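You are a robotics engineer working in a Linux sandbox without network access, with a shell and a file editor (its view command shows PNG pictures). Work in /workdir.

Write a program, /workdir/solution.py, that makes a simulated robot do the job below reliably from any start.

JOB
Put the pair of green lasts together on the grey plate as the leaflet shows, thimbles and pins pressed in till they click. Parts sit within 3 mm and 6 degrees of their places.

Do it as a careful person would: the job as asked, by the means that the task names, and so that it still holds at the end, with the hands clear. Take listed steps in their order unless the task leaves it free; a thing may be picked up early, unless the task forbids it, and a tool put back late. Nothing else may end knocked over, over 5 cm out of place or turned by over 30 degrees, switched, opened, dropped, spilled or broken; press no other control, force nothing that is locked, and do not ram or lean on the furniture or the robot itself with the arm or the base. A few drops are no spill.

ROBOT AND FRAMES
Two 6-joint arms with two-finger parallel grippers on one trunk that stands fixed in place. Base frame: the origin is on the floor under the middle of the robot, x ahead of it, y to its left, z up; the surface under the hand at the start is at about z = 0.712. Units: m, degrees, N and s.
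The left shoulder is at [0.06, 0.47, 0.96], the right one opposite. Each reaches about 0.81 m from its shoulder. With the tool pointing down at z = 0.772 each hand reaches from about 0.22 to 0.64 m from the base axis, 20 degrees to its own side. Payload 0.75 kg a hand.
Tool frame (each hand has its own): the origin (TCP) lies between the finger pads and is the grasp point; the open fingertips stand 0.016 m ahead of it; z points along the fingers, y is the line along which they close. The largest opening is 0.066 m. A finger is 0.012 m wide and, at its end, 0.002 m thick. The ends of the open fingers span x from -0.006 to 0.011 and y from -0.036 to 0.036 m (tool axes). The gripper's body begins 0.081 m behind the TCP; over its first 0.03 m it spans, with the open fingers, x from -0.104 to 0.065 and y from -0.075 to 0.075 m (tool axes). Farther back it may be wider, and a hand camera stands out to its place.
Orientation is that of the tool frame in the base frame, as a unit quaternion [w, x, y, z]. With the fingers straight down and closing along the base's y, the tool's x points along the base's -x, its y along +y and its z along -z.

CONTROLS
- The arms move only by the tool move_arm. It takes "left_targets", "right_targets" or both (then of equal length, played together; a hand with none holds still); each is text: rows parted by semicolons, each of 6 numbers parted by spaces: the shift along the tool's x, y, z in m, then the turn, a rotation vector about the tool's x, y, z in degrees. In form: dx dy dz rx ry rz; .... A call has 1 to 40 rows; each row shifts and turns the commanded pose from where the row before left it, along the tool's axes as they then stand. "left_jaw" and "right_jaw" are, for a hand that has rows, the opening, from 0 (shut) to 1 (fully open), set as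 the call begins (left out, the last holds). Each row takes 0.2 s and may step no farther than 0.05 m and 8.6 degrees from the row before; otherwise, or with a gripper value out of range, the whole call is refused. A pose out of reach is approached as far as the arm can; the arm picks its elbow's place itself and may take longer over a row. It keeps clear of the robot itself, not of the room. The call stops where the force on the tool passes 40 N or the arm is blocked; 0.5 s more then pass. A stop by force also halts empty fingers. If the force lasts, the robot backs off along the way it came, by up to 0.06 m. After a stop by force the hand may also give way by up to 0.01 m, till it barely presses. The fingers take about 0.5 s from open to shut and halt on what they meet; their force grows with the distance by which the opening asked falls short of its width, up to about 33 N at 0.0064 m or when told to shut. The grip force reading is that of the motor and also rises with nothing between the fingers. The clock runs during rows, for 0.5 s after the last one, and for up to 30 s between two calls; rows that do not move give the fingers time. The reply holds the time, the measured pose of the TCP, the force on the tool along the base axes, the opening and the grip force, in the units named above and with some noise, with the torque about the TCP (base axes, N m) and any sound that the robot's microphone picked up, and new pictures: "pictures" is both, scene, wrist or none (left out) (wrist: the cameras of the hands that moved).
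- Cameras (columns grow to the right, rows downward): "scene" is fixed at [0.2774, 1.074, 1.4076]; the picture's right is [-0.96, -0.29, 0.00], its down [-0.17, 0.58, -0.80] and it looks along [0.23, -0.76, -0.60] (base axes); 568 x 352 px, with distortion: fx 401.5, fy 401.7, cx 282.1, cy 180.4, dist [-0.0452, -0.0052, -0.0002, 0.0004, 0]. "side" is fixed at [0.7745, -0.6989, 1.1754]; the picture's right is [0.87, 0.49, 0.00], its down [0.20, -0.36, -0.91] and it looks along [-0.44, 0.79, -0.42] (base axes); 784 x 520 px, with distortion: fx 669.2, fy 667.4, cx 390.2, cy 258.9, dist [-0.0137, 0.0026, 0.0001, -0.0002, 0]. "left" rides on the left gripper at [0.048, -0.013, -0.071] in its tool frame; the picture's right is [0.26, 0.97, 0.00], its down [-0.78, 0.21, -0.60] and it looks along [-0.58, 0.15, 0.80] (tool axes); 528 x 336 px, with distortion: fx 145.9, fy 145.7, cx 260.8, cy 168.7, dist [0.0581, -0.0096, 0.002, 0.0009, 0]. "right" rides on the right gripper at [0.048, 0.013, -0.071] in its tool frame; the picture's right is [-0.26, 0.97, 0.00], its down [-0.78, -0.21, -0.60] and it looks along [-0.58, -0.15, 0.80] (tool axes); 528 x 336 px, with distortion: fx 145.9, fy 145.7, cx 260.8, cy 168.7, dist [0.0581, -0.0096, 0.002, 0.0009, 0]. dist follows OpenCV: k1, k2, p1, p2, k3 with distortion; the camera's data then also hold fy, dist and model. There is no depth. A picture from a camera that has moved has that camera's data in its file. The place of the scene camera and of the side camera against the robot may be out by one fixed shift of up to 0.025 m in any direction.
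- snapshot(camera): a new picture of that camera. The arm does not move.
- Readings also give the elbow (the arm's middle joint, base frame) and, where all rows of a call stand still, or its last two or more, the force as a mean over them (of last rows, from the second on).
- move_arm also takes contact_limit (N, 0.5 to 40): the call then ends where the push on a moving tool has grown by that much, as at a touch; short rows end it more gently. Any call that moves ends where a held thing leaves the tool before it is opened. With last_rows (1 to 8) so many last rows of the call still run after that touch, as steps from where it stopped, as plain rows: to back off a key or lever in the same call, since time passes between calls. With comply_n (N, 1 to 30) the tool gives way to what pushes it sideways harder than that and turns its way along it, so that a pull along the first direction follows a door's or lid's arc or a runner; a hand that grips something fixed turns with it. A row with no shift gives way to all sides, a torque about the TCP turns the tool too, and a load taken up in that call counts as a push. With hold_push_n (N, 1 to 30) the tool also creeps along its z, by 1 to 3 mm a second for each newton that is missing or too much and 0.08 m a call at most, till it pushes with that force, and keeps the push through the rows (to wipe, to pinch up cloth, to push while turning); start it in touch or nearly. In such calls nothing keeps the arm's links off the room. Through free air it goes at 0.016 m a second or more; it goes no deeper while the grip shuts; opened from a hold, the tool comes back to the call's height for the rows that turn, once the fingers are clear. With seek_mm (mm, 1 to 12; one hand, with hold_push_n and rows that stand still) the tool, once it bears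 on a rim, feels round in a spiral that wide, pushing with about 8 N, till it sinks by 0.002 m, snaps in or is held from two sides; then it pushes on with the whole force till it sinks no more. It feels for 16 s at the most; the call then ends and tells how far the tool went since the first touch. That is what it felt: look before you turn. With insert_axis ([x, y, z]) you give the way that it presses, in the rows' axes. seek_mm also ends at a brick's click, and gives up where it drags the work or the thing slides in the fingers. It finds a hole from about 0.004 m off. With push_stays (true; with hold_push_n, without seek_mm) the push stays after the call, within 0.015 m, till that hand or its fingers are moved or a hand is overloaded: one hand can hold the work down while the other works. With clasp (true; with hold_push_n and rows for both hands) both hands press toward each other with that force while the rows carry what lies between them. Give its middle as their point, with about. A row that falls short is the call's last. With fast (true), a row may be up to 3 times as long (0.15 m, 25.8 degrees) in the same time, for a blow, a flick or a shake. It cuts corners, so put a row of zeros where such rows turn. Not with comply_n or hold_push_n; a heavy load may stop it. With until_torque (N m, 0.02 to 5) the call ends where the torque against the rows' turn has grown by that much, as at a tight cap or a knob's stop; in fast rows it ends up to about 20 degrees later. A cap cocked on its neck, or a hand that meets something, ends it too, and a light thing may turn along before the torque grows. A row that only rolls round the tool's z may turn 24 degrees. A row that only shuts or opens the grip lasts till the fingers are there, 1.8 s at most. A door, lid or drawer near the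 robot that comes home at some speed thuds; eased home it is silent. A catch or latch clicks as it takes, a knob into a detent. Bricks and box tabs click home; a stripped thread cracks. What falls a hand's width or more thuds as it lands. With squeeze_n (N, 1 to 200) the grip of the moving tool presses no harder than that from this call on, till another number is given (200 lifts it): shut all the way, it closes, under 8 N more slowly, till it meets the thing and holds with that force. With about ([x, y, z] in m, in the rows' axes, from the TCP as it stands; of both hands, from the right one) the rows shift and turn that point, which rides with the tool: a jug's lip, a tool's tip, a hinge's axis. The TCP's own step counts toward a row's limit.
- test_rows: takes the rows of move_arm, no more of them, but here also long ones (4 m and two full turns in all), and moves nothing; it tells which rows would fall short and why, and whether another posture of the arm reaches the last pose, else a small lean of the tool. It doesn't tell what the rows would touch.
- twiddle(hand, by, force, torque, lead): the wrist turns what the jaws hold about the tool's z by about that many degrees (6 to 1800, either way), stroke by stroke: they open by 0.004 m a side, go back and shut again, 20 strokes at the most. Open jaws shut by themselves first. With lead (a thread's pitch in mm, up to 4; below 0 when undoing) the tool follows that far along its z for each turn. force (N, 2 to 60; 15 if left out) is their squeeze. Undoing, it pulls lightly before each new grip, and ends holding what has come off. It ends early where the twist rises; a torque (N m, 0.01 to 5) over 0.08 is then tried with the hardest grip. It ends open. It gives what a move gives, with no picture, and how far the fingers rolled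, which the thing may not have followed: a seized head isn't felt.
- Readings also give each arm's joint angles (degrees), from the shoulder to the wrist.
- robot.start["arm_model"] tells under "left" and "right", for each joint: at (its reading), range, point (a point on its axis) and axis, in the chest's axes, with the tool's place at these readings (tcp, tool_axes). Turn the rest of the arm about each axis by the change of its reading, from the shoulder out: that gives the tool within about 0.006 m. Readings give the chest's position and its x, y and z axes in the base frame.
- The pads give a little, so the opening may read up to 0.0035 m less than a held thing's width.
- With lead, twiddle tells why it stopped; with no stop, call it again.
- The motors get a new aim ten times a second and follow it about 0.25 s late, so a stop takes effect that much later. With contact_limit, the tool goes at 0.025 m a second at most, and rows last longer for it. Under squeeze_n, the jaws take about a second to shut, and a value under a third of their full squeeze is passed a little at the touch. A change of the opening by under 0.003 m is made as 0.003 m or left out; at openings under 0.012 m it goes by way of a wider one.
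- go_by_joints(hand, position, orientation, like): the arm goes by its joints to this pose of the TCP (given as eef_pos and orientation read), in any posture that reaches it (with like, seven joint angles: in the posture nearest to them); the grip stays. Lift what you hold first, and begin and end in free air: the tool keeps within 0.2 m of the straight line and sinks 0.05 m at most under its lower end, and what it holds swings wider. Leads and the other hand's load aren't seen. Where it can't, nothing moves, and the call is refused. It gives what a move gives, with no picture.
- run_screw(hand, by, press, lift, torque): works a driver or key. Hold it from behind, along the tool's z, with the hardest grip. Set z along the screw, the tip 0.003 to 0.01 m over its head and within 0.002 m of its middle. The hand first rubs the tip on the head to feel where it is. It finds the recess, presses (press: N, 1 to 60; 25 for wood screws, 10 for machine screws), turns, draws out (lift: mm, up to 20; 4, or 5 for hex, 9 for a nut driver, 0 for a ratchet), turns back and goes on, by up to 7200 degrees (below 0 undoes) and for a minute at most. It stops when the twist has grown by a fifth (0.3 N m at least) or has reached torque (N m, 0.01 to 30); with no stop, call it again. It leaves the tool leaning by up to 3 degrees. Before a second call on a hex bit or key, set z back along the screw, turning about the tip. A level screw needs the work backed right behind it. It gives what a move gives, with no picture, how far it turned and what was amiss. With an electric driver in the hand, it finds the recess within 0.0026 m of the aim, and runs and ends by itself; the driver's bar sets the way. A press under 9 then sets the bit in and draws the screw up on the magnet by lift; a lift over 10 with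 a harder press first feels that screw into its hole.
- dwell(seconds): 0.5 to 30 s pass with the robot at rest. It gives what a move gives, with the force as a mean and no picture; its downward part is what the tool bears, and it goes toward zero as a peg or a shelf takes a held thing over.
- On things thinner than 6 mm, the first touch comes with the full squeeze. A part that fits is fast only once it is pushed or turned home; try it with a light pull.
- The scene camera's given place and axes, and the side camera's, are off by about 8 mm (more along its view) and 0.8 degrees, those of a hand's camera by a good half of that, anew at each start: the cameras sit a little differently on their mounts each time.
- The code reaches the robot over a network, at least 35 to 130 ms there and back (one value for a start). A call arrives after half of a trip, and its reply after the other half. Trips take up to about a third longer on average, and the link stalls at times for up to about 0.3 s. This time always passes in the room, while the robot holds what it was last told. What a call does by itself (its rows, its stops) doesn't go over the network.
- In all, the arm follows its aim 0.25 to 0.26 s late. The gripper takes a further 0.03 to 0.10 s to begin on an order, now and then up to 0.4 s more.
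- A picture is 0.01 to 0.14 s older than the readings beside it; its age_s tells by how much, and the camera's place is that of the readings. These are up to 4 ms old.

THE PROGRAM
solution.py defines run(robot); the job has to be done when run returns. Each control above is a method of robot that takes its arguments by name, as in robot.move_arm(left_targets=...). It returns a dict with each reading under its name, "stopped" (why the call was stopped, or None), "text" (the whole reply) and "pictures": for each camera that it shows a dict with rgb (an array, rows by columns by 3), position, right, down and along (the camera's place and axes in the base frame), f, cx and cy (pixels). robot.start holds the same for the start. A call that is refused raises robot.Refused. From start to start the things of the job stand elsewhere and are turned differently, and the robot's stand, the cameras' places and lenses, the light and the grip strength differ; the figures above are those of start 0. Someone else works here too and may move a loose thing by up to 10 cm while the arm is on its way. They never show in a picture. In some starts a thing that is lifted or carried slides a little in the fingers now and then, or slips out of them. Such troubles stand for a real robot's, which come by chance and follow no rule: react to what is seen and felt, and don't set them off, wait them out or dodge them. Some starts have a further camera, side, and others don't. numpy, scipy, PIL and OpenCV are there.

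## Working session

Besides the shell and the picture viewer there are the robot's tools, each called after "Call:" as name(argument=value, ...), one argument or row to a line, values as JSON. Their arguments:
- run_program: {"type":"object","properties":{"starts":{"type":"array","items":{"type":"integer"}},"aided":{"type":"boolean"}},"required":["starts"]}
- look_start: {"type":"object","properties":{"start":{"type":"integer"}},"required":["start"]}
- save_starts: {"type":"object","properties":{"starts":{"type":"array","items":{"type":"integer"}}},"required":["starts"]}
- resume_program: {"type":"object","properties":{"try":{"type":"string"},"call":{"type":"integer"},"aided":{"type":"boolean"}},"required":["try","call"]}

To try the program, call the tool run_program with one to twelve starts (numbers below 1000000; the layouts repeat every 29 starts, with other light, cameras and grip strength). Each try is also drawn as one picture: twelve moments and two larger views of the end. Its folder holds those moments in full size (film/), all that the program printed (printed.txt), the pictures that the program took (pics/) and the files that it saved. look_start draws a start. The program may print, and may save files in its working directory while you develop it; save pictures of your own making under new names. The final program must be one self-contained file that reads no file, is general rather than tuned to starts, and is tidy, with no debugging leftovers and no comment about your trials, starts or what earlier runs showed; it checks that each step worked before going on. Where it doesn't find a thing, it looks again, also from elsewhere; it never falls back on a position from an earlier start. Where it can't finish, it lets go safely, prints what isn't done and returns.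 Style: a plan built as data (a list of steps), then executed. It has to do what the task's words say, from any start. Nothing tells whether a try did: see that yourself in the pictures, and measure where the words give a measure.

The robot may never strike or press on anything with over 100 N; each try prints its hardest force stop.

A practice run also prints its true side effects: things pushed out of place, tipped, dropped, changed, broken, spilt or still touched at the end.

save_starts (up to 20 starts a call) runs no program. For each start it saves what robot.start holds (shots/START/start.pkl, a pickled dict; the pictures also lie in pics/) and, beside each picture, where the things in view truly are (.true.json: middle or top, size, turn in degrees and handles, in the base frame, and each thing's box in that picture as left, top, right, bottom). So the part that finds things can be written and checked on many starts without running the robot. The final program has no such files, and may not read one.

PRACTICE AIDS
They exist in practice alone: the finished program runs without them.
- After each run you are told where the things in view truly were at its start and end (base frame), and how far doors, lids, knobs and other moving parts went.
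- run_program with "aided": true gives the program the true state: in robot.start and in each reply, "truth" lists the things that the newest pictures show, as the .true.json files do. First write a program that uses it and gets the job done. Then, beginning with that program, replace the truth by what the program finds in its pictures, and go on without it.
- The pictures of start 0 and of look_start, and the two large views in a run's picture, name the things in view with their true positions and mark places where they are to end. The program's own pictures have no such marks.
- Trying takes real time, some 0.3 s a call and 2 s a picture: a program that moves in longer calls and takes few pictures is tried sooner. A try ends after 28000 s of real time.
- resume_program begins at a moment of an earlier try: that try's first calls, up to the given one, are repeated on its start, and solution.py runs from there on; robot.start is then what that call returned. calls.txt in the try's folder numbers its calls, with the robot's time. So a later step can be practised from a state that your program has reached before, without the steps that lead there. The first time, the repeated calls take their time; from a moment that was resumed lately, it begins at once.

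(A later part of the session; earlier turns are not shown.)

```bash
cd /workdir && cat src/80_work.py src/90_run.py | grep -v '^\s*\(note\|say\|save\)('
```

```text
# ---------------------------------------------------------------- picking and placing

# Where a part is tried, in mm from where its seat is seen, till it goes in.
TRIALS = [(0, 0), (0, 0), (0, 0), (1.2, 0), (-1.2, 0), (0, 1.2), (0, -1.2)]
HOVER = 4 * MM


def sees(bench, arm, thing, leeway=None, worth=0.0):
    fit = bench.look(arm, thing, leeway)[1]
    return fit is not None and fit.sound and fit.worth > worth


def about_pads(arm, mm, degrees):
    """The doubt of a held thing that may slide and turn about the place where the fingers touch it."""
    carried = lever(arm.held.pose.value[:3, 3] - arm.grasp.pad)
    return carried @ spread(mm, degrees) @ carried.T


def grips(arm):
    return max(arm.grasp.width - 7 * MM, 1.2 * MM) < arm.opening < arm.grasp.width + 4 * MM


def watch(bench, arm):
    """Makes sure that the held thing is still in the fingers, and learns how it may have slid."""
    play, seen = arm.grasp.play + 1, False
    for eye in (eye for eye in (arm, bench.other(arm)) if not eye.parked):
        for scale in (1, 2.5):
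            seen |= sees(bench, eye, arm.held, about_pads(arm, [3 * scale, 0.5, 3 * scale], [play, 8 * scale, play]))
            if seen:
                break
        require(grips(arm), f"the {arm.held.name} has left the fingers")


def is_fast(bench, arm):
    """Tugs at a thimble or a pin that is held over its hole. It is fast if the last comes along, which is then set down again."""
    thing, start, spot = arm.held, arm.tool, arm.held.middle
    if thing.kind not in PRESSES or np.hypot(*SEATS[thing.name].error(bench, thing)[:2]) > 0.02:
        return False
    last = bench.things[thing.side + " body"]
    arm.rise(0.013)
    fit = best_fit(bench.around(bench.photograph(arm), last), last.kind.mesh, last.frame, spread([1, 1, 6], [2, 2, 1]))
    fast = fit.sound and (carry(fit.frame @ inverse(last.frame), spot) - spot)[2] > 4.5 * MM
    if fast:
        arm.glide(start, arm.grasp.pad, LIGHT_TOUCH)
        thing.pose.reset(inverse(arm.grasp.tool), spread(2, 3))
    return fast


def let_go(arm):
    """Opens the fingers and lifts them clear; a finger that is under the thing is first drawn out."""
    arm.held.detach()
    arm.grip(min(arm.grasp.width + 8 * MM, arm.grasp.opening))
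    if abs(arm.tool[2, 1]) > 0.5:
        arm.go_straight(arm.tool @ pose(-UP * 0.05))
    arm.rise(0.03)


def confirms(bench, arm, thing):
    """Whether a thing lies under the fingers, and the way round it was thought to."""
    view, fit = bench.look(arm, thing, loose_doubt(3, 6))
    if fit is None or fit.worth < 0.6:
        mark, frame = likeliest([bench.around(view, thing)], thing.kind, [(0, thing.frame)])
        if mark > 0.58 and np.linalg.norm(step_to(thing.frame, frame)[3:]) > 1:
            thing.put(frame, loose_doubt(2, 3))
            thing.measured, fit = True, None
    return fit is not None and fit.sound


def reach(bench, arm, thing, grasp):
    """Brings the fingers to where they are to hold a thing."""
    kind, held, terrain = thing.kind, inverse(grasp.tool), bench.terrain(without=thing)
    planned = stance(arm.side, kind, thing.frame, grasp.tool, grasp.hand, terrain)[1]

    def goal(height):
        return shifted(kind.aligned(thing.frame, planned @ held) @ grasp.tool, UP * height)

    bench.travel(arm, goal(0.03), grasp.opening, descend=False)
    for height in (0.03, 5 * MM):
        grasp.require_sight(sees(bench, arm, thing, loose_doubt(3, 6)), f"the {thing.name} is not where it was")
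        arm.approach(goal(height), grasp.pad)
    grasp.require_sight(confirms(bench, arm, thing), f"the {thing.name} does not lie as it seemed to")
    if not grasp.width:
        arm.grip(0)
    if grasp.low and (not grasp.width or terrain.gaps(carry(goal(0), grasp.hand), terrain.near).min() < 5 * MM):
        arm.settle(goal(3.5 * MM), grasp.pad, 0.9 * MM, 1.5 * MM, 4)
        arm.glide(goal(-4 * MM), grasp.pad, LIGHT_TOUCH)
    else:
        arm.settle(goal(0), grasp.pad, 0.9 * MM, 0.8 * MM, 6)


def take(bench, arm, thing, grasp):
    """Closes the fingers on a thing."""
    reach(bench, arm, thing, grasp)
    arm.grasp, thing.origin = grasp, thing.frame
    if grasp.low:
        arm.ease()
    arm.grip(min(grasp.width + 3 * MM, grasp.opening))
    arm.grip(0, grasp.squeeze)
    require(grips(arm), f"the fingers have missed the {thing.name}")
    thing.pose.loosen(spread([1.5, 1.5, 0.3], [1, 1, 4]))
    thing.attach(arm)
    thing.pose.observe(thing.kind.aligned(inverse(grasp.tool), thing.pose.value),
                       about_pads(arm, [20, 35 * grasp.width + 0.1, 20], [grasp.play, 30, grasp.play]))


def pick(bench, arm, thing, grasp):
    """Takes a thing and lifts it clear, unless it turns out to be fast in its hole."""
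    stood = thing.stands
    take(bench, arm, thing, grasp)
    sees(bench, arm, thing)
    if is_fast(bench, arm):
        return let_go(arm)
    if stood:
        require(arm.glide(shifted(arm.tool, UP * 0.02), grasp.pad, 28, 0.03, 4 * MM) < 5 * MM, f"the {thing.name} is stuck")
    arm.rise(0.02)
    watch(bench, arm)


class Delivery:
    """The way of a held thing into a seat."""

    def __init__(self, bench, arm, seat):
        self.bench, self.arm, self.seat, self.thing = bench, arm, seat, arm.held
        self.depth, self.aside = seat.entry - seat.release, seat.aside
        frame, terrain = shifted(seat.frame(bench), UP * seat.release), bench.terrain()
        for held in (inverse(self.thing.pose.value), arm.grasp.tool):
            value, self.planned = stance(arm.side, self.thing.kind, frame, held, arm.grasp.hand, terrain, self.depth + 0.02)
            if value < BLOCKED:
                break

    @property
    def tip(self):
        return carry(self.thing.pose.value, self.seat.tip)

    def goal(self, height):
        frame = self.thing.kind.aligned(self.seat.frame(self.bench) @ pose(self.aside), self.planned @ self.thing.pose.value)
        return shifted(frame @ inverse(self.thing.pose.value), UP * height)

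    def miss(self, height):
        return self.arm.miss(self.goal(height), self.tip)

    def askew(self):
        """Whether the thing has turned so far in the fingers that the hand has to come anew."""
        return np.linalg.norm(self.miss(0)[3:]) > 7 * DEG

    def come_near(self):
        self.bench.travel(self.arm, self.goal(self.seat.entry + 0.012), descend=False)
        for height in (0.012, HOVER + 2 * MM):
            watch(self.bench, self.arm)
            if self.askew():
                return
            self.arm.approach(self.goal(self.seat.entry + height), self.tip)

    def line_up(self, aside):
        """Hovers over the seat till the pictures agree; tells whether it came to that."""
        self.aside, height = aside, self.seat.entry + HOVER
        for _ in range(4):
            watch(self.bench, self.arm)
            if self.askew():
                return False
            off = np.hypot(*self.miss(height)[:2])
            self.arm.settle(self.goal(height), self.tip, 0.7 * MM, 2 * MM, 6)
            if off < 2 * MM:
                break
        return True

    def lower(self):
        """Lowers the thing and tells whether it went in; if not, it is lifted off again."""
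        self.arm.glide(self.goal(self.seat.release - 0.5 * MM), self.tip, self.seat.force, self.depth - 2 * MM)
        if self.seat.release:
            watch(self.bench, self.arm)
        miss = self.miss(self.seat.release)
        sunk = -miss[2] < max(2.8 * MM, self.depth - 5.7 * MM) and np.hypot(*miss[:2]) < 4 * MM
        if not self.depth or sunk or is_fast(self.bench, self.arm):
            return True
        self.arm.rise(max(self.miss(self.seat.entry + HOVER)[2], HOVER))
        return False


def place(bench, arm, seat):
    """Brings the held thing into a seat and lets it go. The other hand's camera helps with pins and after a miss."""
    thing, way = arm.held, None
    for count, trial in enumerate(TRIALS):
        if way is None or way.askew():
            way = Delivery(bench, arm, seat)
            way.come_near()
            if way.askew():
                continue
        if count or thing.stands and thing.kind is PIN:
            bench.assist(arm, carry(thing.frame, seat.tip) + UP * 5 * MM)
        if way.line_up(np.r_[trial + thing.nudge, 0] * MM) and way.lower():
            thing.fallen = bool(thing.kind.topples and thing.frame[2, 2] < 0.9)
            thing.pose.value = thing.pose.value @ inverse(seat.tilt)
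            return let_go(arm)
    raise Setback(f"the {thing.name} does not go in")


def loose_parts(bench, thing, point, within):
    """The loose parts that would lie within some distance of a thing at a point, the nearest first."""
    gaps = {other: np.linalg.norm(other.points - point, axis=1).min() - thing.kind.radius for other in bench.standing()
            if other is not thing and other.name in SEATS and not other.seated and not other.stands}
    return sorted((other for other in gaps if gaps[other] < within), key=gaps.get)


def drag(bench, arm, thing, hook, spot):
    """Draws or pushes a thing over the bench to a spot."""
    reach(bench, arm, thing, hook)
    end = shifted(spot @ inverse(thing.frame) @ arm.tool, UP * 2 * MM * (not hook.low))
    with contextlib.suppress(Setback):
        arm.follow(line(arm.side, arm.angles, end, 0.008), push=arm.pressing(-3.5 * MM * hook.low))
        arm.rise(5 * MM)
    thing.put(spot, loose_doubt(10, 20))
    thing.checked = False
    arm.grip(hook.opening)
    arm.rise(0.02)


def move(bench, thing, attempt, shun=None):
    """Takes a part to its seat or to a spot on the way, and tells whether to its seat. If it is hemmed in, a neighbour is moved."""
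    choice = choose(bench, thing, shun)
    if choice and not choice[2].bases:
        for other in loose_parts(bench, thing, choice[2].local[:3, 3], STRAY):
            locate(bench, other, attempt)
        choice = choose(bench, thing, shun)
    if not choice:
        neighbours = loose_parts(bench, thing, thing.middle, 0.04)
        require(neighbours and not shun, f"there is no way to move the {thing.name}")
        other = neighbours[thing.hemmed % len(neighbours)]
        thing.hemmed += 1
        locate(bench, other, attempt)
        return move(bench, other, attempt, thing)
    arm, grasp, target = choice
    if grasp.width:
        pick(bench, arm, thing, grasp)
    else:
        drag(bench, arm, thing, grasp, target.local)
    if arm.held:
        place(bench, arm, target)
    return target is SEATS[thing.name]


def measure(bench, thing, ways):
    """Looks at a thing that was just let go over its seat, from where the hand is and then in the given ways."""
    arm, fall = bench.worker, min(SEATS[thing.name].error(bench, thing)[2], 0)
    thing.pose.loosen(spread([1, 1, 1 - fall / MM / 2], MM / thing.kind.radius / DEG))
    thing.pose.value = shifted(thing.frame, UP * fall * 0.7)
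    for base in (bench.things[name] for name in SEATS[thing.name].bases):
        base.pose.loosen(loose_doubt(0.8, 1.2) * (base.kind in BODY.values()))
    seen = [sees(bench, eye, thing, spread(3, 6)) for eye in (bench.other(arm), arm) if not eye.parked]
    for way in ways if any(seen) else CLOSE_VIEWS:
        if bench.aim_at(arm, thing.middle, 0.1 + thing.kind.radius, *way):
            seen.append(sees(bench, arm, thing, spread(3, 6), 0.56))
    require(any(seen[-2:]), f"the {thing.name} is not seen in its place")


def sits(bench, thing, limits, allowance=1.0):
    """Whether a thing is on its seat within limits: sideways and upward in mm, tilted and turned in degrees."""
    seat = SEATS[thing.name]
    error = seat.error(bench, thing, seat.datum)
    off = np.hypot(*error[:2]) / MM, -error[2] / MM, np.hypot(*error[3:5]) / DEG, abs(error[5]) / DEG
    return bool((np.array(off) < np.array(limits) * allowance).all())


def trust_seat(bench, thing):
    """Takes in that a thing stands level on its seat."""
    thing.pose.loosen(spread([0, 0, 0.5], [0.5, 0.5, 0]))
    thing.pose.observe(nudged(thing.frame, SEATS[thing.name].error(bench, thing)), spread([3, 3, 0.1], [0.1, 0.1, 3]))


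# ---------------------------------------------------------------- after a setback

def put_back(bench, arm):
    """Returns a thing that is still in the fingers to where it was taken from."""
    thing = arm.held
    if thing and grips(arm) and not is_fast(bench, arm):
        racked = thing.kind.stands is not None and thing.origin[2, 2] > 0.9
        arm.rise(0.015)
        place(bench, arm, Seat([], thing.origin, tip=SEATS[thing.name].tip / MM, entry=18 * racked))


def open_hand(bench, arm):
    """Opens the fingers. What they held is reckoned to have dropped on its seat, on its old place, or between."""
    thing = arm.held
    if thing:
        thing.detach()
        below = shifted(thing.origin, (thing.frame - thing.origin)[:3, 3] * [1, 1, 0])
        near = [frame for frame in (thing.origin, SEATS[thing.name].frame(bench)) if np.hypot(*(frame - below)[:2, 3]) < 0.025]
        thing.put((near + [below])[0], loose_doubt(10, 20))
        thing.checked, thing.fallen = False, True
    if not arm.parked:
        arm.grip(np.clip(arm.opening + 8 * MM, 0.02, WIDEST))


def heed_bump(bench, arm):
    """If a hand was stopped out in the feared clutter, that is taken for real from now on."""
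    if any(word in str(arm.reply["stopped"]) for word in ("force", "blocked")):
        terrain = bench.terrain().wary()
        bench.bumped |= terrain.gaps(carry(arm.tool, HAND_BODY), terrain.close).min() < 0


def recover(bench):
    """Empties the working hand and takes both arms to their resting poses."""
    arm = bench.worker
    parking = [(Bench.park, bench.other(arm)), (Bench.park, arm)]
    for remedy, subject in [(heed_bump, arm), (put_back, arm), (open_hand, arm)] + parking * 2:
        try:
            remedy(bench, subject)
        except MISHAPS as setback:
            print(f"While recovering: {setback}")


# ---------------------------------------------------------------- the steps of the job

def fit(bench, thing, attempt):
    """Moves a part to its seat, or to a spot from which it can be taken there. Tells whether it now sits."""
    seat, askew, thing.measured = SEATS[thing.name], thing.measured, False
    if not askew:
        locate(bench, thing, attempt)
    if (askew or not sits(bench, thing, seat.limits, 1.5)) and not move(bench, thing, attempt):
        return False
    final, thing.fallen = thing.kind not in (HEEL, *PRESSES), True
    measure(bench, thing, CLOSE_VIEWS * final)
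    thing.seated = sits(bench, thing, seat.limits, 1.3 if attempt > 2 else 1)
    thing.measured = not thing.seated
    if thing.seated and final:
        trust_seat(bench, thing)
    return thing.seated


def tuck(bench, thing, attempt):
    """Draws the fingertips over the rim of a heel plate's pocket, both ways. Tells whether it is felt and seen to lie flush.

    If it stays on the rim, it is set in anew, a little toward its lower side.
    """
    if not thing.seated and not fit(bench, thing, attempt):
        return False
    seat, caught = SEATS[thing.name], False

    def goal(height):
        return shifted(seat.frame(bench) @ touch.tool, UP * height)

    for touches in TUCKS:
        try:
            arm, touch, _ = choose_touch(bench, thing, seat.frame(bench), touches)
        except Setback:
            continue
        bench.travel(arm, goal(0.02), touch.opening)
        thing.pose.loosen(spread(1, 3))
        bench.look(arm)
        arm.approach(goal(5 * MM), FINGERTIP)
        arm.settle(goal(4 * MM), FINGERTIP, MM, 1.5 * MM, 4)
        arm.glide(goal(-4 * MM), FINGERTIP, LIGHT_TOUCH)
        with contextlib.suppress(Setback):
            arm.grip(touch.width, squeeze=8)
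        caught = arm.opening > touch.width + 2.3 * MM
        if caught:
            arm.grip(arm.opening + 4 * MM)
        arm.rise(0.02)
    thing.seated = False
    measure(bench, thing, CLOSE_VIEWS)
    flush = (attempt > 2 or not caught) and sits(bench, thing, FLUSH, 1 + attempt // 2 * 0.23)
    thing.seated = flush or attempt % 2 == 0 and sits(bench, thing, seat.limits)
    thing.measured = not thing.seated
    thing.nudge = 0.7 * unit((inverse(seat.frame(bench)) @ thing.frame)[:2, 2])
    if flush:
        trust_seat(bench, thing)
    return flush


def press(bench, thing, attempt):
    """Pushes a thimble or a pin home with the fingertips. Tells whether it has clicked."""
    seat = SEATS[thing.name]
    if not thing.seated and not fit(bench, thing, attempt):
        return False
    arm, touch, tool = choose_touch(bench, thing, seat.frame(bench), PRESSES[thing.kind])

    def goal(height):
        top = shifted(thing.frame, UP * seat.error(bench, thing)[2]) @ touch.tool
        return pose(carry(top, FINGERTIP) - tool[:3, :3] @ FINGERTIP + UP * height, tool[:3, :3])

    def proud():
        return max(-seat.error(bench, thing)[2], 0)

    bench.travel(arm, goal(max(proud() + 0.015, 0.024)), touch.opening)
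    seen = sees(bench, arm, thing, spread([2, 2, 6], 4))
    arm.approach(goal(proud() + 4 * MM), FINGERTIP)
    thing.seated = sees(bench, arm, thing) or seen
    touch.require_sight(thing.seated, f"the {thing.name} is not seen in its hole")
    arm.settle(goal(proud() + 3 * MM), FINGERTIP, 0.7 * MM, 1.5 * MM, 5)
    snaps = arm.snaps
    with contextlib.suppress(Setback):
        arm.glide(goal(-6 * MM), FINGERTIP, 30, 0.06, 3 * MM)
    left = -arm.miss(goal(0), FINGERTIP)[2]
    thing.pose.loosen(spread([0.5, 0.5, 1], 1))
    thing.pose.value = shifted(thing.frame, UP * (np.clip(left, 0, proud()) - proud()))
    arm.rise(0.025)
    if arm.snaps > snaps:
        trust_seat(bench, thing)
        return True
    measure(bench, thing, CLOSE_VIEWS)
    return attempt > 1 and sits(bench, thing, (2.5, 1.2, 5, 180))


# ---------------------------------------------------------------- the job

PLAN = [
    (survey, "plate"),
    (fit, "left heel plate"), (tuck, "left heel plate"), (fit, "right heel plate"), (tuck, "right heel plate"),
    (fit, "left body"), (fit, "right body"),
    (fit, "left thimble"), (press, "left thimble"), (fit, "right thimble"), (press, "right thimble"),
    (fit, "left block"), (fit, "right block"),
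    (fit, "left pin"), (press, "left pin"), (fit, "right pin"), (press, "right pin"),
    (fit, "tie")]
ATTEMPTS, PATIENCE = 14, 5


def carry_out(bench, action, name):
    """Repeats a step till it is done, recovering from setbacks unless the same one keeps coming; tells whether it was."""
    complaints = []
    for attempt in range(ATTEMPTS):
        try:
            if action(bench, bench.things[name], attempt):
                return True
        except MISHAPS as setback:
            print(f"To {action.__name__} the {name}: {setback}")
            recover(bench)
            complaints.append(str(setback))
            if complaints.count(complaints[-1]) == PATIENCE:
                break
    return False


def work(bench, steps):
    """Carries out steps in their order, and returns those that are left undone."""
    for count, step in enumerate(steps):
        if not carry_out(bench, *step):
            return steps[count:]
    return []


def run(robot):
    bench = Bench(robot)
    undone = work(bench, PLAN)
    recover(bench)
    for action, name in undone:
        print(f"Not done: {action.__name__} the {name}")
    if not undone:
        print("Both lasts are put together and tied.")
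```

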